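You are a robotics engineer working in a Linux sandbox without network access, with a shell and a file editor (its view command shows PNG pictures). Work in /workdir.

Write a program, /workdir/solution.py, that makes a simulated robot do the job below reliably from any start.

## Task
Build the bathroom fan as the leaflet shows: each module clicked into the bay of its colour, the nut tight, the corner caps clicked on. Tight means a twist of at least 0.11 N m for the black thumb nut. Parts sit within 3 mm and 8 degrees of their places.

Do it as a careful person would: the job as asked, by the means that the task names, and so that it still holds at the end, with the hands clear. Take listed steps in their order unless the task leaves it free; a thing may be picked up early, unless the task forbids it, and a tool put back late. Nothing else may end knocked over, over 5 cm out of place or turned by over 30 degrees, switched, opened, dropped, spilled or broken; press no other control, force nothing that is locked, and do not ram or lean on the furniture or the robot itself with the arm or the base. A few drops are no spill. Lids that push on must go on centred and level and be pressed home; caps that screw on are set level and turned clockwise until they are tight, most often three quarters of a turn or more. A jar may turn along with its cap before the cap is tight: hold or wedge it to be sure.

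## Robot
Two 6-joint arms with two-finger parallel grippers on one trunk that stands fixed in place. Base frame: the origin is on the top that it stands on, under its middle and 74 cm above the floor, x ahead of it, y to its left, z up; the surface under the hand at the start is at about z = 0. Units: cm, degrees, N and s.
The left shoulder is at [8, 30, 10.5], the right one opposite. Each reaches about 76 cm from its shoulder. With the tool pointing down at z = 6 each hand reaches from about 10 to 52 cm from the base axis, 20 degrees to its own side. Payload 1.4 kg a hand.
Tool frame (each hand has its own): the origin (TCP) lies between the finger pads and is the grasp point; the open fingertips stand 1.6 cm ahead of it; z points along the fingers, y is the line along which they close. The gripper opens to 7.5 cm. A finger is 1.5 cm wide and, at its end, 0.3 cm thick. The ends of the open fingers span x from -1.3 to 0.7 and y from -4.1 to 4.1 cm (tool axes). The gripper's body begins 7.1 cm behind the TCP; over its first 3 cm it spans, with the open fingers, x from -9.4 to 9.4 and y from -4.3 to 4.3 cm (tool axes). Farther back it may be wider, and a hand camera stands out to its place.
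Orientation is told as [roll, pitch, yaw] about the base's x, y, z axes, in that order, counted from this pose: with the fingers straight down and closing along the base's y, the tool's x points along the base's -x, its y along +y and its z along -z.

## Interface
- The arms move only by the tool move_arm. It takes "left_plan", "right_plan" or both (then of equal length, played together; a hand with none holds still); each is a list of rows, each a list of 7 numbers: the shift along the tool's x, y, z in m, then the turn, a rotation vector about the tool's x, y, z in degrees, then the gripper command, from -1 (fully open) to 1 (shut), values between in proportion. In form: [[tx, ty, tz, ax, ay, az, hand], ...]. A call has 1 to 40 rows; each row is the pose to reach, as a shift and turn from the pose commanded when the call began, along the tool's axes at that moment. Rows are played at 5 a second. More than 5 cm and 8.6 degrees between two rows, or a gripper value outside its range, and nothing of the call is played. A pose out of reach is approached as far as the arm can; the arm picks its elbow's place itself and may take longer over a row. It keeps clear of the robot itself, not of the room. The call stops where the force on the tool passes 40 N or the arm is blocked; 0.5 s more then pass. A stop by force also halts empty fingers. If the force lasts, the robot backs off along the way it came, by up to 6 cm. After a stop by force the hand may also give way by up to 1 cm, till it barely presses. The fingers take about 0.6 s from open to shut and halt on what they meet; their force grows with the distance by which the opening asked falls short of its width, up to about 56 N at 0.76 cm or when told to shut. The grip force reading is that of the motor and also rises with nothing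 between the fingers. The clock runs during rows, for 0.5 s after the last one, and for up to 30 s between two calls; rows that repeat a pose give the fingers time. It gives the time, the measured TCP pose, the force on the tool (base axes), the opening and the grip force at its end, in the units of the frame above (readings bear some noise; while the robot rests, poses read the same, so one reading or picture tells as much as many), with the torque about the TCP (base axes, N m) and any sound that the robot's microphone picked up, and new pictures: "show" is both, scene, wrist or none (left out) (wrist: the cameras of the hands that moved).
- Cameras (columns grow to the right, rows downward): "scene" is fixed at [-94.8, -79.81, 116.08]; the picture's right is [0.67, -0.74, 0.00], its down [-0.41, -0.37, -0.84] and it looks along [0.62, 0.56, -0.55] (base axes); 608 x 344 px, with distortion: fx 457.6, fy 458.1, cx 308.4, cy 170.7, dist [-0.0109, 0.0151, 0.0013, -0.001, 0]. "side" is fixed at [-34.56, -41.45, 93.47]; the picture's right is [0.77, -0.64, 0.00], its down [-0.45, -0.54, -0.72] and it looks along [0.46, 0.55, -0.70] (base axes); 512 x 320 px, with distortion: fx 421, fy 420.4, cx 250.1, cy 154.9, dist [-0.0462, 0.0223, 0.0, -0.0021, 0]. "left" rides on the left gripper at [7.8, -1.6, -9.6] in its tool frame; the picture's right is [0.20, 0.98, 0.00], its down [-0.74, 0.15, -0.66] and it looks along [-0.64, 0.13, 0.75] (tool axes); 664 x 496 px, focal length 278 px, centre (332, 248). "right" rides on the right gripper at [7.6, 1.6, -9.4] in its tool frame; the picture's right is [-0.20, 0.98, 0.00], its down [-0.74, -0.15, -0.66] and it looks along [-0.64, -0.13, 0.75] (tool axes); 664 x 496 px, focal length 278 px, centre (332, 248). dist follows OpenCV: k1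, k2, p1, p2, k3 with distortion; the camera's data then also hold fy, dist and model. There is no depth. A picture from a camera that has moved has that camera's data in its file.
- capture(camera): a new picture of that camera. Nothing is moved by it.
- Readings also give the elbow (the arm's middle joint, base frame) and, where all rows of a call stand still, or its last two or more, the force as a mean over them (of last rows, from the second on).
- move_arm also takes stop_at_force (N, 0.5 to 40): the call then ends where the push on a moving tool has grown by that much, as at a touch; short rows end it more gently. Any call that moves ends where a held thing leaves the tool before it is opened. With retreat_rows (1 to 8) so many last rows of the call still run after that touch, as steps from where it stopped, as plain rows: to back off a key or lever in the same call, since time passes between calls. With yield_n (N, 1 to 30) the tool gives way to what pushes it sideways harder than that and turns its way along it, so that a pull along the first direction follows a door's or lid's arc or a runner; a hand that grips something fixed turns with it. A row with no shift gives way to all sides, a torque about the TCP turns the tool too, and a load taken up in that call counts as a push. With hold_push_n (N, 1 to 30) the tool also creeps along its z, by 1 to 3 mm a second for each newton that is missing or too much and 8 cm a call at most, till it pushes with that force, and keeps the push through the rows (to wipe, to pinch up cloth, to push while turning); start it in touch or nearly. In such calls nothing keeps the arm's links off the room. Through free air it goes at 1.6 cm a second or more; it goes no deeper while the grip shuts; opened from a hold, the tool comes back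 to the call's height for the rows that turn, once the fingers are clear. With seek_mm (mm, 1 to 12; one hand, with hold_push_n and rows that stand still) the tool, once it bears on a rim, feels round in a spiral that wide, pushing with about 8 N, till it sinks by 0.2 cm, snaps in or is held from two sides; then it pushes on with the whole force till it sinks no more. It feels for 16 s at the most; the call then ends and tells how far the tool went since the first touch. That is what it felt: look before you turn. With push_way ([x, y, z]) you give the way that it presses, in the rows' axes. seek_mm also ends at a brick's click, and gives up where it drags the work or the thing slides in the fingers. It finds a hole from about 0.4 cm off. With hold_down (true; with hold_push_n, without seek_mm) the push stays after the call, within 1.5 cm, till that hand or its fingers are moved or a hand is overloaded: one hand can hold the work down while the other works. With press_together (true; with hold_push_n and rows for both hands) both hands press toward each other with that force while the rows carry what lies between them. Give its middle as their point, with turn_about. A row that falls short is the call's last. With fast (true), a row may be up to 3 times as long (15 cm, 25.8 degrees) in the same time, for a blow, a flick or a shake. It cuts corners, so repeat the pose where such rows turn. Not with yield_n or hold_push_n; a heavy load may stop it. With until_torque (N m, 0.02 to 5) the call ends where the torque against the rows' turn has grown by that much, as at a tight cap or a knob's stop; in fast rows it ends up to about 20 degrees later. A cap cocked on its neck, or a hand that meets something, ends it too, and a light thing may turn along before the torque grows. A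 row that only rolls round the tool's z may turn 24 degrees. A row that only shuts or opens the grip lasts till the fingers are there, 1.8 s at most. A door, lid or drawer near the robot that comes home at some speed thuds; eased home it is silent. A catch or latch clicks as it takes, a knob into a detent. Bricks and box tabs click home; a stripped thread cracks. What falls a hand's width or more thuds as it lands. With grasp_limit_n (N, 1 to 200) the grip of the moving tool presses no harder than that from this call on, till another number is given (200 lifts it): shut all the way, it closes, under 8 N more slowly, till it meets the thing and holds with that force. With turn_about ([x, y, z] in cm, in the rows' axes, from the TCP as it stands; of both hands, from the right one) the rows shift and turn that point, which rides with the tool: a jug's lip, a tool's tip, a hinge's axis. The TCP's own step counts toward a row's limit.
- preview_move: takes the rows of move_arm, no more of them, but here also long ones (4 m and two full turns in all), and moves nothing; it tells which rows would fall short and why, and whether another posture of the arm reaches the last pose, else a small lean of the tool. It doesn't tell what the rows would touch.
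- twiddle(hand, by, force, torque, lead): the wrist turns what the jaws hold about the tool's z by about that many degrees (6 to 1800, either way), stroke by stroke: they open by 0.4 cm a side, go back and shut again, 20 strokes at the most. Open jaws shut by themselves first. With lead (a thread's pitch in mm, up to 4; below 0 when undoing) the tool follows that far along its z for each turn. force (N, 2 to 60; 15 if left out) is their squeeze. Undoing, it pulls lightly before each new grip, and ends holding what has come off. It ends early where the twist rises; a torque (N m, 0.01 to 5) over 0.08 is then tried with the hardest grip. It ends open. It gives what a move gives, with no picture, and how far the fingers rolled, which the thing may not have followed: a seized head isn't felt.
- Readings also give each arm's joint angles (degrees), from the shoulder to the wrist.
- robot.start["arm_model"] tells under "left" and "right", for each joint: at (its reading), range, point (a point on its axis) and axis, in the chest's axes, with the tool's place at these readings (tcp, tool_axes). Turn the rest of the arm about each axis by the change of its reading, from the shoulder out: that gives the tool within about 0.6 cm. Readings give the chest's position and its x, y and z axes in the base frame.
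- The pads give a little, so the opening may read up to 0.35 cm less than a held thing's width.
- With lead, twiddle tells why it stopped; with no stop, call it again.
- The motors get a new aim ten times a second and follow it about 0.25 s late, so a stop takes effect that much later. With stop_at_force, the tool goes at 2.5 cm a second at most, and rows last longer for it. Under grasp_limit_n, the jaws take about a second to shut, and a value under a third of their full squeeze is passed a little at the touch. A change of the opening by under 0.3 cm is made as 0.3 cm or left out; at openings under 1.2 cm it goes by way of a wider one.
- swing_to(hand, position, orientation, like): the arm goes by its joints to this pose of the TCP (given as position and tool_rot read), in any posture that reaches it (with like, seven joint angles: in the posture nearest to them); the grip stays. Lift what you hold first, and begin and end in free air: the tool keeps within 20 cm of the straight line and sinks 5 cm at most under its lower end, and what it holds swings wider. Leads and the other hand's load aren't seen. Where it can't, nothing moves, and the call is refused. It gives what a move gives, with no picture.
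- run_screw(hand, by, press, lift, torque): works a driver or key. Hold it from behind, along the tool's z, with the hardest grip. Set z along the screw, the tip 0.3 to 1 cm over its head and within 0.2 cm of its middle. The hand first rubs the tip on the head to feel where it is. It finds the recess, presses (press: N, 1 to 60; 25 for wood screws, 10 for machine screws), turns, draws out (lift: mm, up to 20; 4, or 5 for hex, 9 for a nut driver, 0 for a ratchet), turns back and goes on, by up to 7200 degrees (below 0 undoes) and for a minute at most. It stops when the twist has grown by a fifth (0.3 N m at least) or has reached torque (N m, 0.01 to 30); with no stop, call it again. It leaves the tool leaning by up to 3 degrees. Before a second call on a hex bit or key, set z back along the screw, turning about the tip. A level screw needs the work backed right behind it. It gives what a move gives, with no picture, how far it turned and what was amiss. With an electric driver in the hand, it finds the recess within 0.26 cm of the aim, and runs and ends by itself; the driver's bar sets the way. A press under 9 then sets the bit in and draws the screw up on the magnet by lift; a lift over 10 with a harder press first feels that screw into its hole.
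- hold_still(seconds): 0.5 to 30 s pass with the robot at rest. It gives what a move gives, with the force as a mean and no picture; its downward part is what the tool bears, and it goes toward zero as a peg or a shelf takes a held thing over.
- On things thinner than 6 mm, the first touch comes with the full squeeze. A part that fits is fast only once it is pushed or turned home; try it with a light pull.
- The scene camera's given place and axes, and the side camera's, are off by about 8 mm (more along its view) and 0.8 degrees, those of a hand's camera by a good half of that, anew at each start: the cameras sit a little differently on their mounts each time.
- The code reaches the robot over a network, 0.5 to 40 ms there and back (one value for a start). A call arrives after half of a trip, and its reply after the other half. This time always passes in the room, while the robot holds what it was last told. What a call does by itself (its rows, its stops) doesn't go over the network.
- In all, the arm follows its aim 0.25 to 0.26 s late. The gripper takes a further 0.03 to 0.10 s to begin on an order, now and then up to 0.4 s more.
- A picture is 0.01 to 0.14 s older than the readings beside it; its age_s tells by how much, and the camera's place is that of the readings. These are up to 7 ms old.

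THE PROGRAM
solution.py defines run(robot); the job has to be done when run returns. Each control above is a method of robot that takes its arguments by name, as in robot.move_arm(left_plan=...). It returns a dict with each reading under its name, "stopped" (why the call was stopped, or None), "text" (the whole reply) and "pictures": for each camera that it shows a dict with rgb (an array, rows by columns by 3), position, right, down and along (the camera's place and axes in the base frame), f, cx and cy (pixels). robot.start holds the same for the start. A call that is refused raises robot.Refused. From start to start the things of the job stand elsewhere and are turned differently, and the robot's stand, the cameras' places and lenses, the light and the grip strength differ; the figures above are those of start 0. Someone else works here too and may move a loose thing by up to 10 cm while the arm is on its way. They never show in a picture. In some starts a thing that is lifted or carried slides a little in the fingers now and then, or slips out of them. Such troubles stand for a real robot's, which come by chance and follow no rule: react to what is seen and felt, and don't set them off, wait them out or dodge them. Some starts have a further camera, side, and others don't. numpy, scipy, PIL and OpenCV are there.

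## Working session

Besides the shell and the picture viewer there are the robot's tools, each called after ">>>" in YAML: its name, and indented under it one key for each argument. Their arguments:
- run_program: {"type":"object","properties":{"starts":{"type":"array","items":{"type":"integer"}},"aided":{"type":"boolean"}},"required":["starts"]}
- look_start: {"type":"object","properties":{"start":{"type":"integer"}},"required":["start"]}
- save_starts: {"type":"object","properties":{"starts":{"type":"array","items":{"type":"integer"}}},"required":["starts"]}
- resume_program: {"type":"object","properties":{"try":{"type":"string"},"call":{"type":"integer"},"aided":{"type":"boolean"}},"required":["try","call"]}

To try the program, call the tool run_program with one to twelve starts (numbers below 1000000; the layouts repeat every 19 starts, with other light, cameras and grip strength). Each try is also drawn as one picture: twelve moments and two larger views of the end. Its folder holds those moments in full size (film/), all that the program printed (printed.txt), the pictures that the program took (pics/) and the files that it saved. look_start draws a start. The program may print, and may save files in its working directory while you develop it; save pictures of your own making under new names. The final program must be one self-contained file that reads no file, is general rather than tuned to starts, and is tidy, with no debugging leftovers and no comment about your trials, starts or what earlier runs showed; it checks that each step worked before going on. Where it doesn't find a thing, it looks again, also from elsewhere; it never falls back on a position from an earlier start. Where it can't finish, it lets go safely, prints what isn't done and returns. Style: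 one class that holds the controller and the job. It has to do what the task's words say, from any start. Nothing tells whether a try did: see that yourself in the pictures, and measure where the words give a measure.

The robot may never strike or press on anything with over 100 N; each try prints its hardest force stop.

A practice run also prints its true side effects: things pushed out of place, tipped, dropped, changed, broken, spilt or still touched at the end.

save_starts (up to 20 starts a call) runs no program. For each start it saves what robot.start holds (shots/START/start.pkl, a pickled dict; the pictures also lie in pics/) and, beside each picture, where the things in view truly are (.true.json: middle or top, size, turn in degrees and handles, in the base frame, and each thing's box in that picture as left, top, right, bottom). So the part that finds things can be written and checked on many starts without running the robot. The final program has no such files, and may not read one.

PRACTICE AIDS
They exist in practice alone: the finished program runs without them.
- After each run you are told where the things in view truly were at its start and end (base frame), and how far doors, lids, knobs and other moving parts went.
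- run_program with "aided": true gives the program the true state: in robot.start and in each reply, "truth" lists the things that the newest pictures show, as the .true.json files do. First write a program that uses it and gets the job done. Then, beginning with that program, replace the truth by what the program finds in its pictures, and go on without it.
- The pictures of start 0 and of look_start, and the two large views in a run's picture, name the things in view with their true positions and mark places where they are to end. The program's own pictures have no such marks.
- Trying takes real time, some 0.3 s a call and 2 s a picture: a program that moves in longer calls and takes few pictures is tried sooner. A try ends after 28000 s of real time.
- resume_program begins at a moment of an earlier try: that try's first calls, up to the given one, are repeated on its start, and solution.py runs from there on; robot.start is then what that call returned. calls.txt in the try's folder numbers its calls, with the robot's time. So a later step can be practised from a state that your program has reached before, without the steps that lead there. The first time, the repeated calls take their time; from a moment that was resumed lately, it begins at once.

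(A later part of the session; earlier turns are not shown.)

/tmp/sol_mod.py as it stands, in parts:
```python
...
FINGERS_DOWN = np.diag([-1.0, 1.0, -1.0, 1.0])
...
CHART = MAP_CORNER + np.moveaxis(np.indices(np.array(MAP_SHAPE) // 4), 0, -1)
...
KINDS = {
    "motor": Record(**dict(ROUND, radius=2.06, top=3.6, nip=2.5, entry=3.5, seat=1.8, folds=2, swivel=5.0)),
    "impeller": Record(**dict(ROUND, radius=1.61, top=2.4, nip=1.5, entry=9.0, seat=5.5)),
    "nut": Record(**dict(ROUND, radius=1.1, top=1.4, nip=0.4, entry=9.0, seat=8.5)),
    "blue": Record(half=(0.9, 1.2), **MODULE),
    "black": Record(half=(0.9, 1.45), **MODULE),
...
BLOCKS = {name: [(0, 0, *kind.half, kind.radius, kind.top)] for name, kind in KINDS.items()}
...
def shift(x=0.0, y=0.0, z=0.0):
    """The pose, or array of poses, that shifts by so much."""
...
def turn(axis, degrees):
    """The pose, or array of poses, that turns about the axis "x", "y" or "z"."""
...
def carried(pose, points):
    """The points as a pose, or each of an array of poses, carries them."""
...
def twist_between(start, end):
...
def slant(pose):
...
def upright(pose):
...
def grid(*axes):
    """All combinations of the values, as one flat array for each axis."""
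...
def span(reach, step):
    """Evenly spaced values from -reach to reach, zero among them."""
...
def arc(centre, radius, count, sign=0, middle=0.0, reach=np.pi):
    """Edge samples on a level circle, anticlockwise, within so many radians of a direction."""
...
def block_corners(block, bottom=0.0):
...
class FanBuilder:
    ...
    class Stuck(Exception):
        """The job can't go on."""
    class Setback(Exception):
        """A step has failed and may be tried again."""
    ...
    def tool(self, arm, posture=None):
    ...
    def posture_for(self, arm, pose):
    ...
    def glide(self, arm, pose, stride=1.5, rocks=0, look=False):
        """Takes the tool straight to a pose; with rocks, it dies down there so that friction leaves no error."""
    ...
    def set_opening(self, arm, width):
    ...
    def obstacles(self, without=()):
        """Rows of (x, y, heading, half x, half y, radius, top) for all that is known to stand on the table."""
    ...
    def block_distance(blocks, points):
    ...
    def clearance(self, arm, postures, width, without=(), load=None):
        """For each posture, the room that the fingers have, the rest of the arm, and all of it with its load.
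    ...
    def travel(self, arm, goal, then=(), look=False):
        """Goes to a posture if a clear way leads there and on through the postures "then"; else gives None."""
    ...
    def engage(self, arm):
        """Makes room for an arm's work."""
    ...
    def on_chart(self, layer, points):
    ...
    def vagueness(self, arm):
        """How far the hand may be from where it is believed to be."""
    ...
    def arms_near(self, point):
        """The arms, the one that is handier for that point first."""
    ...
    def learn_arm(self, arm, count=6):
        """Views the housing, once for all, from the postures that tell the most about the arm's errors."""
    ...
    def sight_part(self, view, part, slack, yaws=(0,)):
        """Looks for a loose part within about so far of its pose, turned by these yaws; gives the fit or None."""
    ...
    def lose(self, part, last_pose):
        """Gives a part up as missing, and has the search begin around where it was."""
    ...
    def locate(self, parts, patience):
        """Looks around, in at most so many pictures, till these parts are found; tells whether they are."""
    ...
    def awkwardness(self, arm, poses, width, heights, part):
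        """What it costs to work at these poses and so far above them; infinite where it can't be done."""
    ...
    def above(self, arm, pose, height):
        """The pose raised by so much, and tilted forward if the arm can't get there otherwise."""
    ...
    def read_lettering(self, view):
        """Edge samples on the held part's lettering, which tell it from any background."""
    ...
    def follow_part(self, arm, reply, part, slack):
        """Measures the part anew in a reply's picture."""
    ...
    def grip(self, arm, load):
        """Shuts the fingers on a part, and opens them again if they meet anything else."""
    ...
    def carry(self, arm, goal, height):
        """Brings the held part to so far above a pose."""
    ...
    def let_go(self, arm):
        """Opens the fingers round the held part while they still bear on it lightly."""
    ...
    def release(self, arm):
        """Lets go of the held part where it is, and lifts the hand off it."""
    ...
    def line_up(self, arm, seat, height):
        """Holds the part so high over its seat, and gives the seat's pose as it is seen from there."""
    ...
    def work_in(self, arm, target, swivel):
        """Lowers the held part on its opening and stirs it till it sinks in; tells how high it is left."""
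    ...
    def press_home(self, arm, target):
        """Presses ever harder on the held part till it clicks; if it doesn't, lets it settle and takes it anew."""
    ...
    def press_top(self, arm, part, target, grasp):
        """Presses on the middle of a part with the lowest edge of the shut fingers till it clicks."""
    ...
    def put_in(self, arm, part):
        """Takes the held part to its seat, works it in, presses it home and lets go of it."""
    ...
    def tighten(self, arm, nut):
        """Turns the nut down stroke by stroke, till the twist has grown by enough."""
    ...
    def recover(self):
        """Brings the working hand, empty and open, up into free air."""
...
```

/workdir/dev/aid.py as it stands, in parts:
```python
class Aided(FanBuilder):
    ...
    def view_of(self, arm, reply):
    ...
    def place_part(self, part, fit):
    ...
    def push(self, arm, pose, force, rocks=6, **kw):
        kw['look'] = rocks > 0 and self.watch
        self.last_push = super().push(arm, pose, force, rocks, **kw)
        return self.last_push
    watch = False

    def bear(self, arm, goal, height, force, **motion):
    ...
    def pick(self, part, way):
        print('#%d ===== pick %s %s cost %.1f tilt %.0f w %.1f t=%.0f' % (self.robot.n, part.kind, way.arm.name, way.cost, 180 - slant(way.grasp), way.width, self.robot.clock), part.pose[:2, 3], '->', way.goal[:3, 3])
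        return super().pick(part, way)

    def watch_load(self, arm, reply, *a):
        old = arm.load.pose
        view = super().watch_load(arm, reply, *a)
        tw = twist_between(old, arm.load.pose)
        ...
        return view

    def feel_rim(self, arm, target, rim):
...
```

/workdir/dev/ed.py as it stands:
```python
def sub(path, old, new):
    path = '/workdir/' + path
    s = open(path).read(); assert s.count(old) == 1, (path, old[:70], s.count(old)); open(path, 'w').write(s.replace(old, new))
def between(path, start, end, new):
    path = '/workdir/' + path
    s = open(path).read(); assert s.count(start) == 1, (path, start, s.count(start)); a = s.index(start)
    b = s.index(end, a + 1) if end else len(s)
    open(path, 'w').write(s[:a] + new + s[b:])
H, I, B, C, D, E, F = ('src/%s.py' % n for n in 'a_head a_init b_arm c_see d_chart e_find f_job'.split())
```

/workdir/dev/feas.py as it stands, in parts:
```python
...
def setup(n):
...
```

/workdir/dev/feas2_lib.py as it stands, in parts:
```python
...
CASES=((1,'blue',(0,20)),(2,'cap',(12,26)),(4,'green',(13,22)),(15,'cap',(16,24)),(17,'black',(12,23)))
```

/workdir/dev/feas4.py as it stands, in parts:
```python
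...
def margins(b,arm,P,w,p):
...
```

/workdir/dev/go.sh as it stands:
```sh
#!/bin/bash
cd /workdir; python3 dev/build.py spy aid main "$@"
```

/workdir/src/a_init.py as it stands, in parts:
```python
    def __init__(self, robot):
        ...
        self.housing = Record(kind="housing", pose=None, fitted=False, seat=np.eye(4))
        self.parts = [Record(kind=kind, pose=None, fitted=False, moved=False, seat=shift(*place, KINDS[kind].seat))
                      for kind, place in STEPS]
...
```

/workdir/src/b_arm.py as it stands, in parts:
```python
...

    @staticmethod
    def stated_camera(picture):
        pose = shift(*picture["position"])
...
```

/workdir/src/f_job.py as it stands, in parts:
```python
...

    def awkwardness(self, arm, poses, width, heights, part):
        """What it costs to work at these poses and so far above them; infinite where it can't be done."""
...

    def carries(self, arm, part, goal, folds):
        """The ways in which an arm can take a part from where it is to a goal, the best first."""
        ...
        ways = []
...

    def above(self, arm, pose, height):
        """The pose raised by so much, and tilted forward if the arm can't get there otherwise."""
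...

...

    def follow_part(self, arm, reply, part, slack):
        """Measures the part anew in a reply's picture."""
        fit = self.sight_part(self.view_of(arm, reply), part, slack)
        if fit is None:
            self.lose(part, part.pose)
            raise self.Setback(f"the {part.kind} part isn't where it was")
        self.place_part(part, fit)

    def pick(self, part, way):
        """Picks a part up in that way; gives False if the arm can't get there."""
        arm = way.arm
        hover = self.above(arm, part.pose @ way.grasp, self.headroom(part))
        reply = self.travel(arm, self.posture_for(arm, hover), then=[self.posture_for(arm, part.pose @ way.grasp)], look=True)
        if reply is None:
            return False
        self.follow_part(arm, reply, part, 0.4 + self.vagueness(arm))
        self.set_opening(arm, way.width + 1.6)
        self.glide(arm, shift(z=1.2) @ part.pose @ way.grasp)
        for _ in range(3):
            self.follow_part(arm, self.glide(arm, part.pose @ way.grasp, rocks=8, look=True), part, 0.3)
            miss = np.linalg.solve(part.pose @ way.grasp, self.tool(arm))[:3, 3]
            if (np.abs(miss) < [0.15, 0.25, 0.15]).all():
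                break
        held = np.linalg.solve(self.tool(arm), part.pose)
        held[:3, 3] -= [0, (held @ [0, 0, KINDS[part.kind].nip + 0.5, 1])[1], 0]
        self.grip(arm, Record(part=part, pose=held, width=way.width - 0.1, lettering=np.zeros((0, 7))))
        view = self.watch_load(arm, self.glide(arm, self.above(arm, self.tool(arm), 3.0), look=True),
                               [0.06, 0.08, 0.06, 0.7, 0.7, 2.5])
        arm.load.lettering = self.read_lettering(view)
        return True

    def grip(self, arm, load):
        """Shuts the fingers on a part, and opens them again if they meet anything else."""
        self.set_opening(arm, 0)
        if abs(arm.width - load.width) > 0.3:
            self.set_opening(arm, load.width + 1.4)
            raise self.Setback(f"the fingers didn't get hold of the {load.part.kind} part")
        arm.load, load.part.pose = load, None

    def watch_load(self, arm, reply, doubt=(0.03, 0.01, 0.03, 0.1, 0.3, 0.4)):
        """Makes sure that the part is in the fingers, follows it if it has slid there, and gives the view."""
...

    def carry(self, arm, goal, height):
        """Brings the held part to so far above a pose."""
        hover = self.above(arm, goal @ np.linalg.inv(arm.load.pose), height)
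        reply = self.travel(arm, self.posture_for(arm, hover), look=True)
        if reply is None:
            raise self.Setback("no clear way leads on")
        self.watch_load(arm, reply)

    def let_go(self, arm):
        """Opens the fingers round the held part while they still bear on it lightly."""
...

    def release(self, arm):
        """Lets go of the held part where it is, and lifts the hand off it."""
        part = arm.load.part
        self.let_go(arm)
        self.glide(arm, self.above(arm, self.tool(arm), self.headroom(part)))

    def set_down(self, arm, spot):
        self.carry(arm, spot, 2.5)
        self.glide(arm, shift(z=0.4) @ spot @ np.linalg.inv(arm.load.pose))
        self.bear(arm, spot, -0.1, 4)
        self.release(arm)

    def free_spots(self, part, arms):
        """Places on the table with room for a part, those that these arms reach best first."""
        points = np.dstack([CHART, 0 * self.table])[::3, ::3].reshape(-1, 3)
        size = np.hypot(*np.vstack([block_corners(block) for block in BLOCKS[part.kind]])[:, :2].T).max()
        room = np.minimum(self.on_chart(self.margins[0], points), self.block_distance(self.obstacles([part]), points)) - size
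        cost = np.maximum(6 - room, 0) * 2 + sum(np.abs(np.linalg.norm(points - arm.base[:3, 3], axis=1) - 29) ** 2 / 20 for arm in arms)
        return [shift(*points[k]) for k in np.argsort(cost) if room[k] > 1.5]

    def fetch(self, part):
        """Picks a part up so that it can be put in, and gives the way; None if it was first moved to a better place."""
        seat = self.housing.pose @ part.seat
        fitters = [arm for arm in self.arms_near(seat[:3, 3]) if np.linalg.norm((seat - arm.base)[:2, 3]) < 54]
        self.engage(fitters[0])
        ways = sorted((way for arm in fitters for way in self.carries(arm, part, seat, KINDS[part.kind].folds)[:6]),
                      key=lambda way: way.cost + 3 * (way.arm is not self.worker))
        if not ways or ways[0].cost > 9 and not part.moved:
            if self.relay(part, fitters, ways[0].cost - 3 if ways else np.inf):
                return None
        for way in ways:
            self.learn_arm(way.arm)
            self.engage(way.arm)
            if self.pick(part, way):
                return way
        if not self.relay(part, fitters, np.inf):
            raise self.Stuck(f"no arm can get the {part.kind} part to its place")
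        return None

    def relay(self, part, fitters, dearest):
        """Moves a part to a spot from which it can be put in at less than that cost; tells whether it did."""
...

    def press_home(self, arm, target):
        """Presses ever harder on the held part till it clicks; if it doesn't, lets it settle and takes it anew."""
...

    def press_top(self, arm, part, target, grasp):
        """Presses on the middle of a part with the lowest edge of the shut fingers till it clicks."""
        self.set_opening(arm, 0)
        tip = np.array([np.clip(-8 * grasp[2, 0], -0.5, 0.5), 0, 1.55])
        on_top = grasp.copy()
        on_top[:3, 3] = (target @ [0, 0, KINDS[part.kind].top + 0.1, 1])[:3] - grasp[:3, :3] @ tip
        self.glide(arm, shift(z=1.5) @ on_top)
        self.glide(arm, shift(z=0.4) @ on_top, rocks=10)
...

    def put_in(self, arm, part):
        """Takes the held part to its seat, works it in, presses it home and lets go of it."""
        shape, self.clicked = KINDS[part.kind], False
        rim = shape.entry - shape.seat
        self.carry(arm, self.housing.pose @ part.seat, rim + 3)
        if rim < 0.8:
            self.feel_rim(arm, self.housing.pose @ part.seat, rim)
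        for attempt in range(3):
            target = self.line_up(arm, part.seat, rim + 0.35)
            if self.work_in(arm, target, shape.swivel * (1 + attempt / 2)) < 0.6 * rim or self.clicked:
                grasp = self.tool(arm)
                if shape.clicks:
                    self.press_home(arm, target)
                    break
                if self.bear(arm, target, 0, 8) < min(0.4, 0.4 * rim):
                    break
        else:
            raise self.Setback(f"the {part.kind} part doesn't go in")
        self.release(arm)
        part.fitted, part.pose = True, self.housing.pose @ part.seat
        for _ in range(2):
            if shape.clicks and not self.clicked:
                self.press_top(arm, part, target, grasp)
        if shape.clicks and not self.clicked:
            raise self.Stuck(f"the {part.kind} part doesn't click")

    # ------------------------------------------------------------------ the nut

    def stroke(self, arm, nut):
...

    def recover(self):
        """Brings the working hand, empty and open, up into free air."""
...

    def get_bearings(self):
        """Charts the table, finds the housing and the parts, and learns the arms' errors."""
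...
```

View /workdir/viz/m.png

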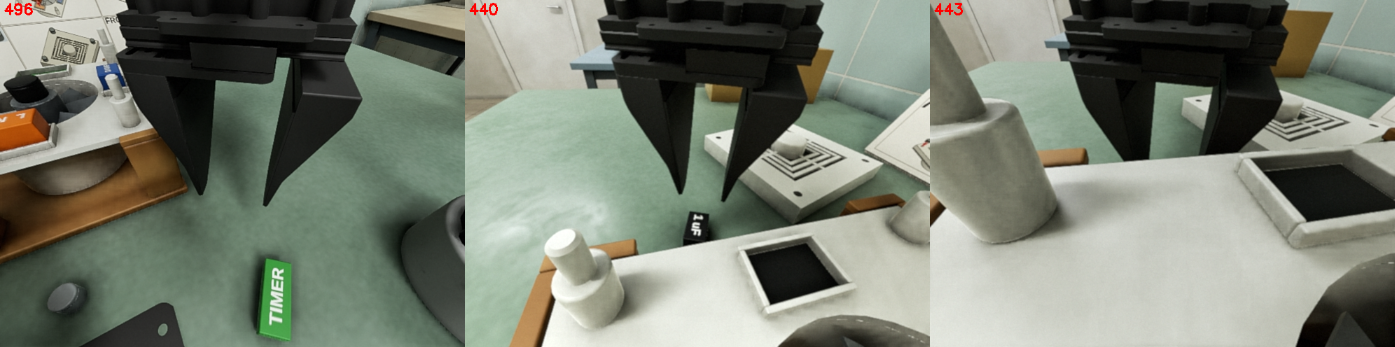

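```bash
cd /workdir/dev; python3 - <<'E'
from ed import *
between(F,'''    @staticmethod
    def pinches(kind):''','''    def awkwardness(''','')
between(F,'''    def carries(self, arm, part, goal, folds):''','''    def above(''','''    def holds(self, arm, part):
        """The ways in which an arm can pick a part up, the best first."""
        grasps, tilts, widths = self.grasps(part.kind)
        poses = part.pose @ grasps
        costs = self.awkwardness(arm, poses, widths + 1.4, [1.5], part) + np.abs(tilts) / 6 + 0.5 * (widths - widths.min())
        sight_lines = part.pose[:3, 3] + ((poses @ arm.mount)[:, None, :3, 3] - part.pose[:3, 3]) * np.linspace(0.1, 0.9, 9)[:, None]
        costs += 3 * (self.block_distance(self.obstacles([part]), sight_lines).min(1) < 0)
        for pose in part.tried:
            costs += 3 * ((poses[:, :3, :3] * pose[:3, :3]).sum((1, 2)) > 2.9)
        return [Record(arm=arm, grasp=grasps[k], width=widths[k], goal=None, cost=costs[k])
                for k in np.argsort(costs) if np.isfinite(costs[k])]

    def carries(self, holds, part):
        """The ways in which these holds of one arm let it put a part in, the best first."""
        shape, ways = KINDS[part.kind], []
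        grasps, widths = np.array([hold.grasp for hold in holds]), np.array([hold.width for hold in holds])
        for seat in self.housing.pose @ part.seat @ turn("z", np.arange(shape.folds) * 360 / shape.folds) if holds else []:
            costs = self.awkwardness(holds[0].arm, seat @ grasps, widths + 0.8, [shape.entry - shape.seat + 0.6], part)
            ways += [Record(**dict(vars(hold), goal=seat, cost=hold.cost + cost)) for hold, cost in zip(holds, costs) if np.isfinite(cost)]
        return sorted(ways, key=lambda way: way.cost)

''')
between(F,'''    def follow_part(self''','''    def grip(self''','''    def follow_part(self, arm, reply, part, slack):
        """Measures the part anew in a reply's picture, and tells whether it is seen there."""
        fit = self.sight_part(self.view_of(arm, reply), part, slack)
        if fit:
            self.place_part(part, fit)
        return fit is not None

    def approach(self, arm, part, grasp, width):
        """Brings the hand over a part and measures the part from there; gives False if the arm can't get there."""
        self.learn_arm(arm)
        self.engage(arm)
        if abs(arm.width - width) > 0.3:
            self.set_opening(arm, width)
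        hover = self.above(arm, part.pose @ grasp, self.headroom(part))
        reply = self.travel(arm, self.posture_for(arm, hover), then=[self.posture_for(arm, part.pose @ grasp)], look=True)
        if reply is None:
            return False
        part.tried.append(part.pose @ grasp)
        if not self.follow_part(arm, reply, part, 0.4 + self.vagueness(arm)):
            self.lose(part, part.pose)
            raise self.Setback(f"the {part.kind} part isn't where it was")
        return True

    def pick(self, part, way):
        """Picks a part up in that way; gives False if the arm can't get there."""
        arm = way.arm
        if not self.approach(arm, part, way.grasp, way.width + 1.6):
            return False
        self.glide(arm, shift(z=1.2) @ part.pose @ way.grasp)
        for _ in range(3):
            self.follow_part(arm, self.glide(arm, part.pose @ way.grasp, rocks=8, look=True), part, 0.3)
            miss = np.linalg.solve(part.pose @ way.grasp, self.tool(arm))[:3, 3]
            if (np.abs(miss) < [0.15, 0.25, 0.15]).all():
                break
        held = np.linalg.solve(self.tool(arm), part.pose)
        held[:3, 3] -= [0, (held @ [0, 0, KINDS[part.kind].nip + 0.5, 1])[1], 0]
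        self.grip(arm, Record(part=part, pose=held, width=way.width - 0.1, lettering=np.zeros((0, 7))))
        view = self.watch_load(arm, self.glide(arm, self.above(arm, self.tool(arm), 3.0), look=True),
                               [0.06, 0.08, 0.06, 0.7, 0.7, 2.5])
        arm.load.lettering = self.read_lettering(view)
        return True

''')
sub(F,'''            self.set_opening(arm, load.width + 1.4)
            raise''','''            self.set_opening(arm, max(arm.width, load.width) + 1.4)
            self.lose(load.part, load.part.pose)
            raise''')
between(F,'''    def carry(self''','''    def let_go(self''','''    def carry(self, arm, goal, height):
        """Brings the held part to so far above a pose; gives False if the arm can't get there."""
        at_goal = goal @ np.linalg.inv(arm.load.pose)
        reply = self.travel(arm, self.posture_for(arm, self.above(arm, at_goal, height)), look=True)
        if reply is not None:
            self.watch_load(arm, reply)
        return reply is not None

''')
between(F,'''    def let_go(self''','''    @staticmethod
    def headroom''','''    def release(self, arm):
        """Opens the fingers while they still bear lightly on the held part, and lifts the hand off it."""
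        load = arm.load
        self.push(arm, self.tool(arm), 2, rocks=0)
        load.part.pose, arm.load = self.tool(arm) @ load.pose, None
        self.set_opening(arm, load.width + 1.0)
        self.glide(arm, self.above(arm, self.tool(arm), self.headroom(load.part)))

    def free_spots(self, part, arms):
        """Places on the table with room for a part, those that these arms reach best first."""
        points = np.dstack([CHART, 0 * self.table])[::3, ::3].reshape(-1, 3)
        size = np.hypot(*np.vstack([block_corners(block) for block in BLOCKS[part.kind]])[:, :2].T).max()
        room = np.minimum(self.on_chart(self.margins[0], points), self.block_distance(self.obstacles([part]), points)) - size
        cost = np.maximum(6 - room, 0) * 2 + sum((np.linalg.norm(points - arm.base[:3, 3], axis=1) - 29) ** 2 / 20 for arm in arms)
        return [shift(*points[k]) for k in np.argsort(cost) if room[k] > 1.5]

    def put_aside(self, arm):
        """Sets the held part down on a free spot from which it is easily fetched."""
        load = arm.load
        spots = self.free_spots(load.part, [arm, self.fitters(load.part)[0]])[:80:2]
        poses = (np.reshape(spots, (-1, 1, 4, 4)) @ turn("z", np.arange(0, 360, 20))).reshape(-1, 4, 4)
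        costs = self.awkwardness(arm, poses @ np.linalg.inv(load.pose), np.full(len(poses), load.width + 1), [2.5], load.part)
        for k in np.argsort(costs + np.arange(len(poses)) / 100)[:30:3]:
            if np.isfinite(costs[k]) and self.carry(arm, poses[k], 2.5):
                self.glide(arm, shift(z=0.4) @ poses[k] @ np.linalg.inv(load.pose))
                self.bear(arm, poses[k], -0.1, 4)
                self.release(arm)
                load.part.moves += 1
                return
        raise self.Stuck(f"there is no room to set the {load.part.kind} part down")

    def fitters(self, part):
        """The arms that reach a part's seat, the handier one first."""
        seat = (self.housing.pose @ part.seat)[:3, 3]
        return [arm for k, arm in enumerate(self.arms_near(seat)) if k == 0 or np.linalg.norm(seat[:2] - arm.base[:2, 3]) < 54]

    def fetch(self, part):
        """Picks a part up so that it can be put in, and gives the way; None if it was first moved to a better place."""
        ways = []
        for arm in self.arms:
            holds = self.holds(arm, part)
            if any(arm is fitter for fitter in self.fitters(part)):
                ways += self.carries(holds, part)[:8]
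            ways += [Record(**dict(vars(hold), cost=hold.cost + 10 + 10 * part.moves)) for hold in holds[:5]]
        for way in sorted(ways, key=lambda way: way.cost + 3 * (way.arm is not self.worker)):
            if self.pick(part, way):
                if way.goal is None:
                    return self.put_aside(way.arm)
                return way
        raise self.Stuck(f"no arm can get the {part.kind} part to its place")

''')
between(F,'''    def press_home(self''','''    def press_top(self''','')
between(F,'''    def put_in(self''','''    # ------------------------------------------------------------------ the nut''','''    def put_in(self, arm, part):
        """Takes the held part to its seat, works it in, presses it home and lets go of it."""
        shape = KINDS[part.kind]
        rim = shape.entry - shape.seat
        if not self.carry(arm, self.housing.pose @ part.seat, rim + 3):
            raise self.Setback("no clear way leads to the housing")
        if rim < 0.8:
            self.feel_rim(arm, self.housing.pose @ part.seat, rim)
        for attempt in range(3):
            target = self.line_up(arm, part.seat, rim + 0.35)
            if self.work_in(arm, target, shape.swivel * (1 + attempt / 2)) < 0.6 * rim or self.clicked:
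                if shape.clicks or self.bear(arm, target, 0, 8) < min(0.4, 0.4 * rim):
                    break
        else:
            raise self.Setback(f"the {part.kind} part doesn't go in")
        grasp = self.tool(arm)
        for force in (9, 14, 19, 24):
            if shape.clicks and not self.clicked:
                self.push(arm, target @ np.linalg.inv(arm.load.pose), force, rocks=8)
        self.release(arm)
        part.fitted, part.pose = True, self.housing.pose @ part.seat
        for _ in range(3):
            if shape.clicks and not self.clicked:
                self.press_top(arm, part, target, grasp)
        if shape.clicks and not self.clicked:
            raise self.Stuck(f"the {part.kind} part doesn't click")

''')
between(F,'''    def recover(self):''','''    def get_bearings''','''    def recover(self, arm):
        """Brings a hand up into free air, and puts aside what it still holds."""
        load = arm.load
        if load and arm.width < load.width - 0.6:
            self.lose(load.part, self.tool(arm))
            arm.load = None
        if self.clearance(arm, arm.posture[None], arm.width, load=arm.load).all[0] < 2:
            self.glide(arm, self.above(arm, self.tool(arm), 4.0))
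        if arm.load:
            load.width = arm.width
            self.put_aside(arm)
            self.lose(load.part, load.part.pose)

    def fit(self, part):
        """Finds a part, fetches it and puts it in, beginning anew after a setback."""
        self.clicked = False
        for attempt in range(10):
            try:
                if self.clicked and self.worker.load:
                    self.release(self.worker)
                if self.clicked:
                    part.fitted, part.pose = True, self.housing.pose @ part.seat
                if attempt:
                    self.recover(self.worker)
                if not part.fitted:
                    if not self.locate([part], 40):
                        raise self.Stuck(f"the {part.kind} part wasn't found")
                    way = self.fetch(part)
                    if way is None:
                        continue
                    part.seat = upright(np.linalg.solve(self.housing.pose, way.goal))
                    self.put_in(way.arm, part)
                if part.kind == "nut":
                    self.tighten(self.worker, part)
                if self.clicked or not KINDS[part.kind].clicks:
                    return
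            except self.Setback as setback:
                print("Setback:", setback)
        raise self.Stuck(f"the {part.kind} part couldn't be put in")

''')
sub(I,'''fitted=False, moved=False, seat''','''fitted=False, moves=0, tried=[], seat''')
sub('dev/aid.py',"'->', way.goal[:3, 3])","'->', 'ASIDE' if way.goal is None else way.goal[:3, 3])")
sub('dev/aid.py',"""        self.last_push = super().push(arm, pose, force, rocks, **kw)
""","""        self.last_push = super().push(arm, pose, force, rocks, **kw)
        if force >= 9:
            print('#%d   bear (press) F%d c0.0 Fz %.0f' % (self.robot.n, force, self.last_push[arm.name + '_force'][2]), twist_between(pose, self.tool(arm)))
""")
E
cat build.py; cat ex18.py | head -30; cat resume.py
```

```text
#!/usr/bin/env python3
"""build.py [dev file ...]: joins src/*.py (and the dev files) into solution.py"""
import sys,glob
parts=[open(f).read().rstrip('\n')+'\n' for f in sorted(glob.glob('/workdir/src/*.py'))]
text='\n'.join(parts)
for f in sys.argv[1:]: text+='\n\n'+open(f'/workdir/dev/{f}.py').read()
open('/workdir/solution.py','w').write(text)
compile(text,'solution.py','exec')
print(len(text.splitlines()),'lines')
import re
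def main(b, spy):
    out=[]; L,R=b.arms; rng=np.random.default_rng(3)
    for arm in b.arms: b.realign(arm, spy.start)
    def go(arm,p):
        b.play(arm, b.in_rows(arm, [arm.command, p], 3.0) + [p])
    for arm in b.arms: go(arm,np.r_[arm.home[0], b.in_plane(arm, 23.0, 31.0, 0.0), 0, 0])
    def park(arm,a): go(arm,np.r_[arm.side*a, b.in_plane(arm, 23.0, 31.0, 0.0), 0, 0])
    def probe(arm,tag,poses):
        P=b.joints_for(np.linalg.inv(arm.base)@poses)
        good=b.leeway(arm,P)>2.5
        if not good.any(): return 0
        P=P[np.argmax(good):]; good=good[np.argmax(good):]
        P=P[np.cumprod(good)>0]
        if len(P)<7: return 0
        path=np.vstack([np.linspace(arm.command,P[0],11)[1:-1],P])
        rows = np.linalg.inv(b.chain(arm.base, arm.command)[-1]) @ b.chain(arm.base, path)[-1]
        spins = Rotation.from_matrix(rows[:, :3, :3]).as_rotvec(degrees=True)
        if np.linalg.norm(spins, axis=1).max() > 170: return 0
        try: text = spy.robot.preview_move(**{arm.name+'_plan':np.c_[rows[:, :3, 3] / 100, spins, np.full(len(rows), arm.grip)].tolist()})['text']
        except spy.Refused as e: return 0
        out.append((tag,arm.name,arm.width,b.other(arm).command,path,text[:400]))
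        return 1
    def orient(yaw): return turn('z',yaw)@turn('x',rng.uniform(-35,35))@turn('y',-rng.uniform(-42,50))@FINGERS_DOWN
    def height(): return rng.choice([rng.uniform(1,4),rng.uniform(4,22)],p=[.75,.25])
    park(R,60)
    go(L,np.r_[-25, b.in_plane(L, 22.0, 14.0, 0.0), 0, 0])
    for w in (0,2.4,5,7.5):
        b.set_opening(L,w); n=0
        while n<(330 if w==2.4 else 130):
def run(robot):
    import contextlib, sys
    spy = Spy(robot)
    with open('dev.txt', 'w') as f, contextlib.redirect_stdout(f):
        try:
            b = object.__new__(Aided)
            vars(b).update(pickle.load(open(STATE, 'rb')))
            b.robot, b.kept = spy, []
            main(b, spy)
        except Exception:
            traceback.print_exc(file=sys.stdout)
    spy.save()
    print(''.join(open('dev.txt').readlines()[-1:])[-200:])
```

```bash
cd /workdir/dev; python3 - <<'E'
from ed import *
sub(F,'''    def above(self''','''    @staticmethod
    def on_tip(poses):
        """The tool turned as in these poses, with the lowest corner of the shut fingers at the origin."""
        slopes = poses[..., 2, :2]
        turned = shift(*np.moveaxis(-poses[..., :3, 3], -1, 0)) @ poses
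        return turned @ shift(np.clip(8 * slopes[..., 0], -0.5, 0.5), np.clip(4 * slopes[..., 1], -0.2, 0.2), -1.55)

    def way_out(self, part):
        """The shift along the table that takes a cramped part to where it is gripped best; None if there is none."""
        steps = arc([0, 0, 0], 1.0, 24)[:, None, :3] * np.arange(0, 10.1, 0.5)[:, None]
        outline = carried(part.pose, block_corners(BLOCKS[part.kind][0]))[::2] + [0, 0, 0.1]
        room = self.block_distance(self.obstacles([part]), steps[..., None, :] + outline).min(2)
        free = np.cumprod((room > min(0.8, room[0, 0] - 0.1)) & (self.on_chart(self.margins[0], steps + part.pose[:3, 3]) > -3), 1) > 0
        best, place = Record(cost=np.inf, step=None), part.pose
        for step in steps[:, 8::4][free[:, 8::4]]:
            part.pose = shift(*step) @ place
            cost = min((way.cost for way in self.holds(self.fitters(part)[0], part)), default=np.inf) + np.linalg.norm(step) / 2
            best = min(best, Record(cost=cost, step=step), key=lambda option: option.cost)
        part.pose = place
        return best.step

    def drags(self, part):
        """The ways in which the shut fingers, pressed on a part's top, can draw it out of a cramped place."""
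        step, ways = self.way_out(part), []
        if step is None:
            return ways
        yaw, tilt, lean = grid(np.arange(0, 360, 10), np.arange(-40, 51, 5), span(30, 10))
        poses = (shift(*part.pose[:3, 3] - 0.3 * step / np.linalg.norm(step) + [0, 0, KINDS[part.kind].top])
                 @ self.on_tip(turn("z", yaw) @ turn("x", lean) @ turn("y", -tilt) @ FINGERS_DOWN))
        for arm in self.arms:
            costs = np.hypot(tilt, lean) / 12
            for share in (0, 0.5, 1):
                ok = np.isfinite(costs)
                costs[ok] += self.awkwardness(arm, shift(*share * step) @ poses[ok], np.zeros(ok.sum()), [1.5], part) / (1 + 3 * share)
            ways += [Record(arm=arm, grasp=np.linalg.solve(part.pose, poses[k]), step=step, cost=costs[k])
                     for k in np.argsort(costs)[:12] if np.isfinite(costs[k])]
        return sorted(ways, key=lambda way: way.cost)

    def above(self''')
sub(F,'''    def fitters(self''','''    def drag(self, part, way):
        """Draws a part along the table in that way; gives False if the arm can't get there."""
        arm = way.arm
        if not self.approach(arm, part, way.grasp, 0):
            return False
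        self.follow_part(arm, self.glide(arm, shift(z=1.2) @ part.pose @ way.grasp, rocks=8, look=True), part, 0.3)
        touch = part.pose @ way.grasp
        self.glide(arm, shift(z=0.4) @ touch, rocks=6)
        self.push(arm, touch, 4)
        touch[2, 3] = self.tool(arm)[2, 3]
        for share in np.linspace(0, 1, 7)[1:]:
            self.push(arm, shift(*share * way.step) @ touch, 4, rocks=0)
        self.glide(arm, self.above(arm, self.tool(arm), 4.0))
        self.lose(part, shift(*way.step) @ part.pose)
        return True

    def fitters(self''')
between(F,'''        for way in sorted(ways, key=lambda way: way.cost + 3''','''    @staticmethod
    def headroom''','''        ways.sort(key=lambda way: way.cost + 3 * (way.arm is not self.worker))
        for cheap in (True, False):
            for way in ways:
                if (way.cost < 22) == cheap and self.pick(part, way):
                    return self.put_aside(way.arm) if way.goal is None else way
            if cheap and any(self.drag(part, way) for way in self.drags(part)):
                return None
        raise self.Stuck(f"no arm can get the {part.kind} part to its place")

''')
between(F,'''        tip = np.array([np.clip(-8''','''        self.glide(arm, shift(z=1.5) @ on_top)''','''        on_top = shift(*target[:3, 3] + [0, 0, KINDS[part.kind].top + 0.1]) @ self.on_tip(grasp)
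''')
sub('dev/aid.py','''    def watch_load(self''','''    def drag(self, part, way):
        print('#%d ===== pick %s %s cost %.1f tilt %.0f DRAG' % (self.robot.n, part.kind, way.arm.name, way.cost, 180 - slant(way.grasp)), part.pose[:2, 3], 'by', way.step)
        return super().drag(part, way)

    def watch_load(self''')
E
cat feas2_lib.py; sed -n 1,35p feas.py
```

```text
from feas import *
def wide(kind,nip=None):
    shape=KINDS[kind]
    yaw,tilt,lean=grid(np.arange(0,360,10 if shape.radius else 90),np.arange(-35,51,5),np.arange(-30,31,5))
    height=(nip or shape.nip)+0.55*np.cos(np.radians(tilt))+0.65*np.abs(np.sin(np.radians(tilt)))
    poses=shift(z=height)@turn('z',yaw)@turn('x',lean)@turn('y',-tilt)@FINGERS_DOWN@shift(z=-1.0)
    w=2*shape.radius+2*np.abs(turn('z',yaw)[:,:2,1])@shape.half
    return poses,yaw,tilt,lean,w
CASES=((1,'blue',(0,20)),(2,'cap',(12,26)),(4,'green',(13,22)),(15,'cap',(16,24)),(17,'black',(12,23)))
import sys,pickle; sys.path.insert(0,'/workdir/dev')
from load import *
from lay import truth,NAMES
m=module(); 
from sol_mod import *
np.set_printoptions(precision=1,suppress=True,linewidth=200)
def setup(n):
    robot=Record(start=pickle.load(open(f'/workdir/shots/{n}/start.pkl','rb')))
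    b=FanBuilder(robot)
    b.margins=[np.full(CHART.shape[:2],30.,np.float32)]*4
    T=truth(n)
    for t in T:
        k=NAMES.get(t['name']); pose=shift(*t['centre'][:2])@turn('z',t['yaw'])
        if k=='housing': b.housing.pose=pose
        elif k: b.missing(k)[0].pose=pose
    for arm in b.arms:
        arm.posture=arm.command=np.r_[arm.home[0]+arm.side*60,b.in_plane(arm,23.,31.,0.),0,0]
    return b
if __name__=='__main__':
  for n in map(int,sys.argv[1:]) if sys.argv[1:] else range(19):
    b=setup(n); out=[]
    for p in b.parts:
        seat=b.housing.pose@p.seat
        if p.pose is not None:
            fitters=[a for a in b.arms if np.linalg.norm((seat-a.base)[:2,3])<54]
            ways=sorted((w for a in fitters for w in b.carries(a,p,seat,KINDS[p.kind].folds)),key=lambda w:w.cost)
            s='%s:'%p.kind[:3]
            if ways:
                w=ways[0]; s+='%s%.0f/t%.0f'%(w.arm.name[0],w.cost,180-slant(w.grasp))
            if not ways or ways[0].cost>7:
                poses,tilts,widths=b.grasps(p.kind)
                s+='<<(%.0f,%.0f)'%tuple(p.pose[:2,3])+' '.join('%s%.0f'%(a.name[0],(b.awkwardness(a,p.pose@poses,widths+1.4,[1.5],p)+np.abs(tilts)/6).min()) for a in b.arms)+'>>'
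            out.append(s)
        p.pose,p.fitted=seat,True
    print(n,' '.join(out),flush=True)
```

```bash
cd /workdir/dev; ./go.sh job; sed -i 's/arm.posture=arm.command=np.r_\[arm.home\[0\]+arm.side\*60/arm.parked=arm.posture=arm.command=np.r_[arm.home[0]+arm.side*60/' feas.py; cat > feas7.py <<'E'
from feas2_lib import *
import time
for n,kind,xy in CASES:
    b=setup(n); p=min((p for p in b.parts if p.pose is not None),key=lambda p:np.linalg.norm(p.pose[:2,3]-xy))
    for q in b.parts:
        if q.kind==kind: break
        q.pose,q.fitted=b.housing.pose@q.seat,True
    t=time.time()
    for arm in b.arms:
        h=b.holds(arm,p); c=b.carries(h,p); print(n,kind,arm.name,'hold',[round(w.cost,1) for w in h[:3]],'carry',[round(w.cost,1) for w in c[:3]], '%.1fs'%(time.time()-t))
    d=b.drags(p)
    print('  drags',d and d[0].step,[(w.arm.name[0],round(float(w.cost),1),int(180-slant(w.grasp))) for w in d[:24:3]],'%.1fs'%(time.time()-t))
E
python3 feas7.py
```

```text
1943 lines
1 blue left hold [np.float64(9.7), np.float64(10.2), np.float64(10.2)] carry [np.float64(10.1), np.float64(11.0), np.float64(12.7)] 0.0s
1 blue right hold [np.float64(18.1), np.float64(19.6)] carry [np.float64(18.3), np.float64(19.8)] 0.1s
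  drags [ 0.5 -4.   0. ] [('l', 0.6, 0), ('l', 0.8, 0), ('l', 1.1, 5), ('l', 1.1, 5), ('r', 3.4, 24), ('r', 3.6, 20), ('r', 3.7, 36), ('r', 3.8, 24)] 4.9s
2 cap left hold [] carry [] 0.2s
2 cap right hold [] carry [] 0.2s
  drags [ 1.3 -9.9  0. ] [('r', 18.9, 36), ('r', 20.1, 36), ('r', 20.5, 41), ('l', 21.6, 26), ('r', 25.3, 50)] 4.8s
4 green left hold [] carry [] 0.0s
4 green right hold [] carry [] 0.0s
  drags [ 0.5 -4.   0. ] [('l', 1.2, 5), ('l', 1.7, 5), ('l', 2.0, 10), ('l', 2.4, 17), ('r', 2.6, 25), ('r', 2.8, 19), ('r', 3.4, 36), ('r', 3.6, 41)] 2.8s
15 cap left hold [] carry [] 0.1s
15 cap right hold [] carry [] 0.1s
  drags [-3.1 -7.4  0. ] [('r', 11.8, 45), ('r', 13.4, 40), ('l', 14.8, 35), ('r', 15.8, 41), ('r', 16.5, 50), ('l', 17.1, 19), ('r', 17.7, 52), ('l', 19.7, 17)] 5.2s
17 black left hold [] carry [] 0.0s
17 black right hold [] carry [] 0.0s
  drags [ 1.3 -9.9  0. ] [('l', 11.6, 11), ('l', 12.5, 17), ('l', 13.2, 11), ('r', 13.6, 26), ('l', 14.4, 17), ('r', 15.0, 26), ('l', 15.8, 10), ('r', 16.2, 41)] 2.9s
```

>>> run_program:
  starts: [1,2,3,4,5,9]
  aided: true

```text
start 1: the program ran to its end; ended at 1243 s after 660 calls; force stops 0; side effects: none; picture: runs/032_start1/film.png
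truly, at the start (base frame, cm): fan motor middle [12.3, 14.4, 3.6], turned 134.0 degrees; grey impeller middle [22.3, 70.7, 1.2], turned -177.0 degrees; fan grille middle [26.6, 51.1, 1.9], turned -76.0 degrees; green timer module middle [42.0, 33.9, 0.9], turned -145.0 degrees; orange terminal block middle [32.8, 5.2, 0.9], turned -164.0 degrees; black capacitor middle [39.6, 5.2, 0.9], turned 2.0 degrees; blue damp sensor middle [0.5, 19.5, 0.9], turned -130.0 degrees; black thumb nut middle [37.7, 12.1, 0.7], turned 112.0 degrees; grey corner cap middle [39.8, 0.0, 0.7], turned 98.0 degrees; grey corner cap middle [14.3, -1.0, 0.7], turned 162.0 degrees; grey corner cap middle [25.8, 3.0, 0.7], turned 105.0 degrees; grey corner cap middle [13.7, 8.1, 0.7], turned 164.0 degrees; fan carton middle [52.0, -27.0, 8.5], turned -99.0 degrees; fan housing middle [26.5, 25.0, 5.9], turned -90.0 degrees; leaflet middle [58.7, 24.0, 13.3], turned -96.0 degrees
truly, at the end (base frame, cm): grey impeller middle [26.5, 25.0, 6.7], turned 40.0 degrees; fan grille middle [26.6, 25.1, 9.5], turned -90.0 degrees; green timer module middle [32.7, 25.0, 8.3], turned 90.0 degrees; blue damp sensor middle [26.5, 18.9, 8.3], turned -90.0 degrees; grey corner cap middle [19.9, 18.5, 10.5], turned 98.0 degrees; grey corner cap middle [33.1, 18.4, 10.5], turned -137.0 degrees; grey corner cap middle [33.1, 31.6, 10.5], turned -137.0 degrees; fan carton middle [52.0, -27.0, 8.5], turned -99.0 degrees; fan housing middle [26.5, 25.0, 5.9], turned -90.0 degrees
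DONE t=1243

start 2: the program ran to its end; ended at 1236 s after 663 calls; force stops 0; side effects: none; picture: runs/032_start2/film.png
truly, at the start (base frame, cm): fan motor middle [15.8, 53.5, 3.6], turned -52.0 degrees; grey impeller middle [31.3, 62.2, 1.2], turned 151.0 degrees; fan grille middle [31.7, 46.1, 1.9], turned -92.0 degrees; green timer module middle [12.1, 13.5, 0.9], turned -39.0 degrees; orange terminal block middle [22.6, -14.6, 0.9], turned 123.0 degrees; black capacitor middle [28.3, 8.7, 0.9], turned 29.0 degrees; blue damp sensor middle [37.8, -8.2, 0.9], turned -156.0 degrees; black thumb nut middle [20.9, 0.3, 0.7], turned 5.0 degrees; grey corner cap middle [41.8, 23.7, 0.7], turned 30.0 degrees; grey corner cap middle [33.7, 13.4, 0.7], turned -75.0 degrees; grey corner cap middle [12.3, 26.0, 0.7], turned -25.0 degrees; grey corner cap middle [37.7, 11.3, 0.7], turned -82.0 degrees; fan carton middle [52.0, -27.0, 8.5], turned -99.0 degrees; fan housing middle [26.5, 25.0, 5.9], turned -90.0 degrees; leaflet middle [56.8, 24.8, 13.3], turned -87.0 degrees
truly, at the end (base frame, cm): fan motor middle [26.5, 25.0, 5.4], turned -93.0 degrees; grey impeller middle [26.5, 24.9, 6.7], turned 119.0 degrees; fan grille middle [26.6, 25.0, 9.5], turned 180.0 degrees; green timer module middle [32.6, 25.0, 8.3], turned -90.0 degrees; orange terminal block middle [20.3, 25.0, 8.3], turned 90.0 degrees; black capacitor middle [26.5, 31.2, 8.3], turned 90.0 degrees; blue damp sensor middle [26.5, 18.9, 8.3], turned -90.0 degrees; black thumb nut middle [26.5, 25.0, 8.6], turned 32.0 degrees; grey corner cap middle [33.1, 18.4, 10.5], turned 0.0 degrees; grey corner cap middle [19.9, 31.6, 10.5], turned -17.0 degrees; grey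 corner cap middle [33.1, 31.6, 10.5], turned -176.0 degrees; grey corner cap middle [19.9, 18.4, 10.5], turned -22.0 degrees; fan carton middle [52.0, -27.0, 8.5], turned -99.0 degrees; fan housing middle [26.5, 25.0, 5.9], turned -90.0 degrees
DONE t=1236

start 3: the program ran to its end; ended at 1076 s after 591 calls; force stops 0; side effects: none; picture: runs/032_start3/film.png
truly, at the start (base frame, cm): grey impeller middle [23.3, 57.9, 1.2], turned 55.0 degrees; fan grille middle [40.6, 49.0, 1.9], turned -6.0 degrees; green timer module middle [23.8, 8.9, 0.9], turned 21.0 degrees; orange terminal block middle [38.2, 4.2, 0.9], turned 93.0 degrees; black capacitor middle [42.5, 18.5, 0.9], turned -95.0 degrees; blue damp sensor middle [21.4, 1.0, 0.9], turned 27.0 degrees; black thumb nut middle [37.1, 11.7, 0.7], turned 70.0 degrees; grey corner cap middle [39.8, -12.5, 0.7], turned 24.0 degrees; grey corner cap middle [38.7, 22.6, 0.7], turned 89.0 degrees; grey corner cap middle [36.4, -8.7, 0.7], turned 159.0 degrees; grey corner cap middle [27.3, -6.8, 0.7], turned 41.0 degrees; fan carton middle [52.0, -26.9, 8.5], turned -99.0 degrees; fan housing middle [26.5, 25.0, 5.9], turned -90.0 degrees; leaflet middle [62.0, 27.1, 13.3], turned -90.0 degrees
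truly, at the end (base frame, cm): fan motor middle [26.4, 25.0, 5.4], turned 88.0 degrees; grey impeller middle [26.4, 25.1, 6.7], turned -37.0 degrees; fan grille middle [26.5, 25.0, 9.5], turned -90.0 degrees; green timer module middle [32.6, 25.0, 8.3], turned 91.0 degrees; black thumb nut middle [26.4, 25.0, 8.6], turned 68.0 degrees; grey corner cap middle [39.8, -12.5, 0.7], turned 24.0 degrees; grey corner cap middle [36.4, -8.7, 0.7], turned 159.0 degrees; grey corner cap middle [27.3, -6.8, 0.7], turned 41.0 degrees; fan housing middle [26.4, 25.0, 5.9], turned -90.0 degrees
ValueError: matmul: Input operand 0 does not have enough dimensions (has 0, gufunc core with signature (n?,k),(k,m?)->(n?,m?) requires 1)

start 4: the program ran to its end; ended at 1213 s after 650 calls; force stops 0; side effects: none; picture: runs/032_start4/film.png
truly, at the start (base frame, cm): fan motor middle [26.0, 62.7, 3.6], turned 150.0 degrees; grey impeller middle [14.8, 56.6, 1.2], turned -118.0 degrees; fan grille middle [37.6, 46.5, 1.9], turned 48.0 degrees; green timer module middle [13.4, 21.5, 0.9], turned 39.0 degrees; orange terminal block middle [13.5, -13.2, 0.9], turned 91.0 degrees; black capacitor middle [14.9, 12.2, 0.9], turned -15.0 degrees; blue damp sensor middle [6.0, 10.8, 0.9], turned 47.0 degrees; black thumb nut middle [22.9, 11.7, 0.7], turned 54.0 degrees; grey corner cap middle [44.5, 23.6, 0.7], turned 56.0 degrees; grey corner cap middle [39.8, 26.8, 0.7], turned 14.0 degrees; grey corner cap middle [35.9, 8.6, 0.7], turned 48.0 degrees; grey corner cap middle [29.4, 2.6, 0.7], turned 77.0 degrees; fan carton middle [52.0, -27.0, 8.5], turned -99.0 degrees; fan housing middle [26.5, 25.0, 5.9], turned -90.0 degrees; leaflet middle [61.2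, 23.3, 13.3], turned -89.0 degrees
truly, at the end (base frame, cm): fan motor middle [26.5, 25.0, 5.4], turned 88.0 degrees; grey impeller middle [26.6, 24.9, 6.7], turned 150.0 degrees; fan grille middle [26.5, 24.9, 9.5], turned 0.0 degrees; green timer module middle [32.7, 25.0, 8.3], turned 89.0 degrees; black capacitor middle [26.5, 31.2, 8.3], turned 91.0 degrees; grey corner cap middle [19.9, 18.4, 10.5], turned -76.0 degrees; grey corner cap middle [33.1, 31.6, 10.5], turned 101.0 degrees; grey corner cap middle [33.1, 18.4, 10.5], turned 107.0 degrees; fan carton middle [52.0, -27.0, 8.5], turned -99.0 degrees; fan housing middle [26.5, 25.0, 5.9], turned -90.0 degrees
DONE t=1213

start 5: the program ran to its end; ended at 1200 s after 618 calls; force stops 0; side effects: none; picture: runs/032_start5/film.png
truly, at the start (base frame, cm): fan motor middle [41.9, 17.9, 3.6], turned -4.0 degrees; grey impeller middle [58.2, 11.9, 1.2], turned 118.0 degrees; fan grille middle [57.7, -9.8, 1.9], turned 106.0 degrees; green timer module middle [21.4, 14.5, 0.9], turned 44.0 degrees; orange terminal block middle [29.8, -16.4, 0.9], turned -96.0 degrees; black capacitor middle [48.3, 5.0, 0.9], turned 67.0 degrees; blue damp sensor middle [4.5, 12.6, 0.9], turned -131.0 degrees; black thumb nut middle [11.8, 11.8, 0.7], turned 9.0 degrees; grey corner cap middle [4.3, -8.2, 0.7], turned -164.0 degrees; grey corner cap middle [40.2, -9.0, 0.7], turned 107.0 degrees; grey corner cap middle [21.6, 1.4, 0.7], turned -103.0 degrees; grey corner cap middle [16.2, 24.3, 0.7], turned -117.0 degrees; leaflet middle [37.3, -34.8, 13.3], turned -178.0 degrees; fan housing middle [35.0, 3.5, 5.9], turned 180.0 degrees
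truly, at the end (base frame, cm): fan motor middle [34.9, 3.6, 5.4], turned -2.0 degrees; grey impeller middle [35.0, 3.4, 6.7], turned 120.0 degrees; fan grille middle [35.0, 3.6, 9.5], turned 180.0 degrees; green timer module middle [35.0, -2.6, 8.3], turned -1.0 degrees; orange terminal block middle [35.0, 9.7, 8.3], turned 2.0 degrees; black capacitor middle [41.1, 3.6, 8.3], turned -180.0 degrees; blue damp sensor middle [28.8, 3.6, 8.3], turned -180.0 degrees; black thumb nut middle [34.9, 3.6, 8.6], turned 127.0 degrees; grey corner cap middle [41.6, -3.0, 10.5], turned -95.0 degrees; grey corner cap middle [28.4, 10.2, 10.5], turned -43.0 degrees; grey corner cap middle [28.4, -3.0, 10.5], turned 79.0 degrees; grey corner cap middle [41.6, 10.2, 10.5], turned -27.0 degrees; leaflet middle [37.3, -34.8, 13.3], turned -178.0 degrees; fan housing middle [35.0, 3.6, 5.9], turned -180.0 degrees
DONE t=1200

start 9: the program ran to its end; ended at 1171 s after 624 calls; force stops 0; side effects: none; picture: runs/032_start9/film.png
truly, at the start (base frame, cm): fan motor middle [53.2, -36.2, 3.6], turned 152.0 degrees; grey impeller middle [55.3, -62.8, 1.2], turned 67.0 degrees; fan grille middle [33.2, -52.5, 1.9], turned -43.0 degrees; green timer module middle [20.8, -13.2, 0.9], turned 178.0 degrees; orange terminal block middle [39.0, -17.7, 0.9], turned 36.0 degrees; black capacitor middle [33.0, -16.5, 0.9], turned -42.0 degrees; blue damp sensor middle [12.4, -20.8, 0.9], turned 22.0 degrees; black thumb nut middle [12.4, -34.4, 0.7], turned -91.0 degrees; grey corner cap middle [26.3, -14.8, 0.7], turned -145.0 degrees; grey corner cap middle [14.8, -15.0, 0.7], turned 142.0 degrees; grey corner cap middle [24.4, -9.1, 0.7], turned -22.0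 degrees; grey corner cap middle [29.5, -6.7, 0.7], turned 128.0 degrees; leaflet middle [1.3, -53.2, 13.3], turned 134.0 degrees; fan housing middle [27.2, -29.3, 5.9], turned 135.0 degrees
truly, at the end (base frame, cm): grey impeller middle [27.3, -29.5, 6.7], turned 139.0 degrees; fan grille middle [27.3, -29.4, 9.5], turned -45.0 degrees; blue damp sensor middle [22.9, -25.0, 8.3], turned -45.0 degrees; black thumb nut middle [27.2, -29.4, 8.6], turned 165.0 degrees; grey corner cap middle [36.6, -29.4, 10.5], turned 169.0 degrees; grey corner cap middle [27.3, -20.0, 10.5], turned 101.0 degrees; grey corner cap middle [17.9, -29.3, 10.5], turned -68.0 degrees; grey corner cap middle [27.2, -38.7, 10.5], turned 52.0 degrees; leaflet middle [1.3, -53.2, 13.3], turned 134.0 degrees; fan housing middle [27.2, -29.4, 5.9], turned 135.0 degrees
DONE t=1171
```

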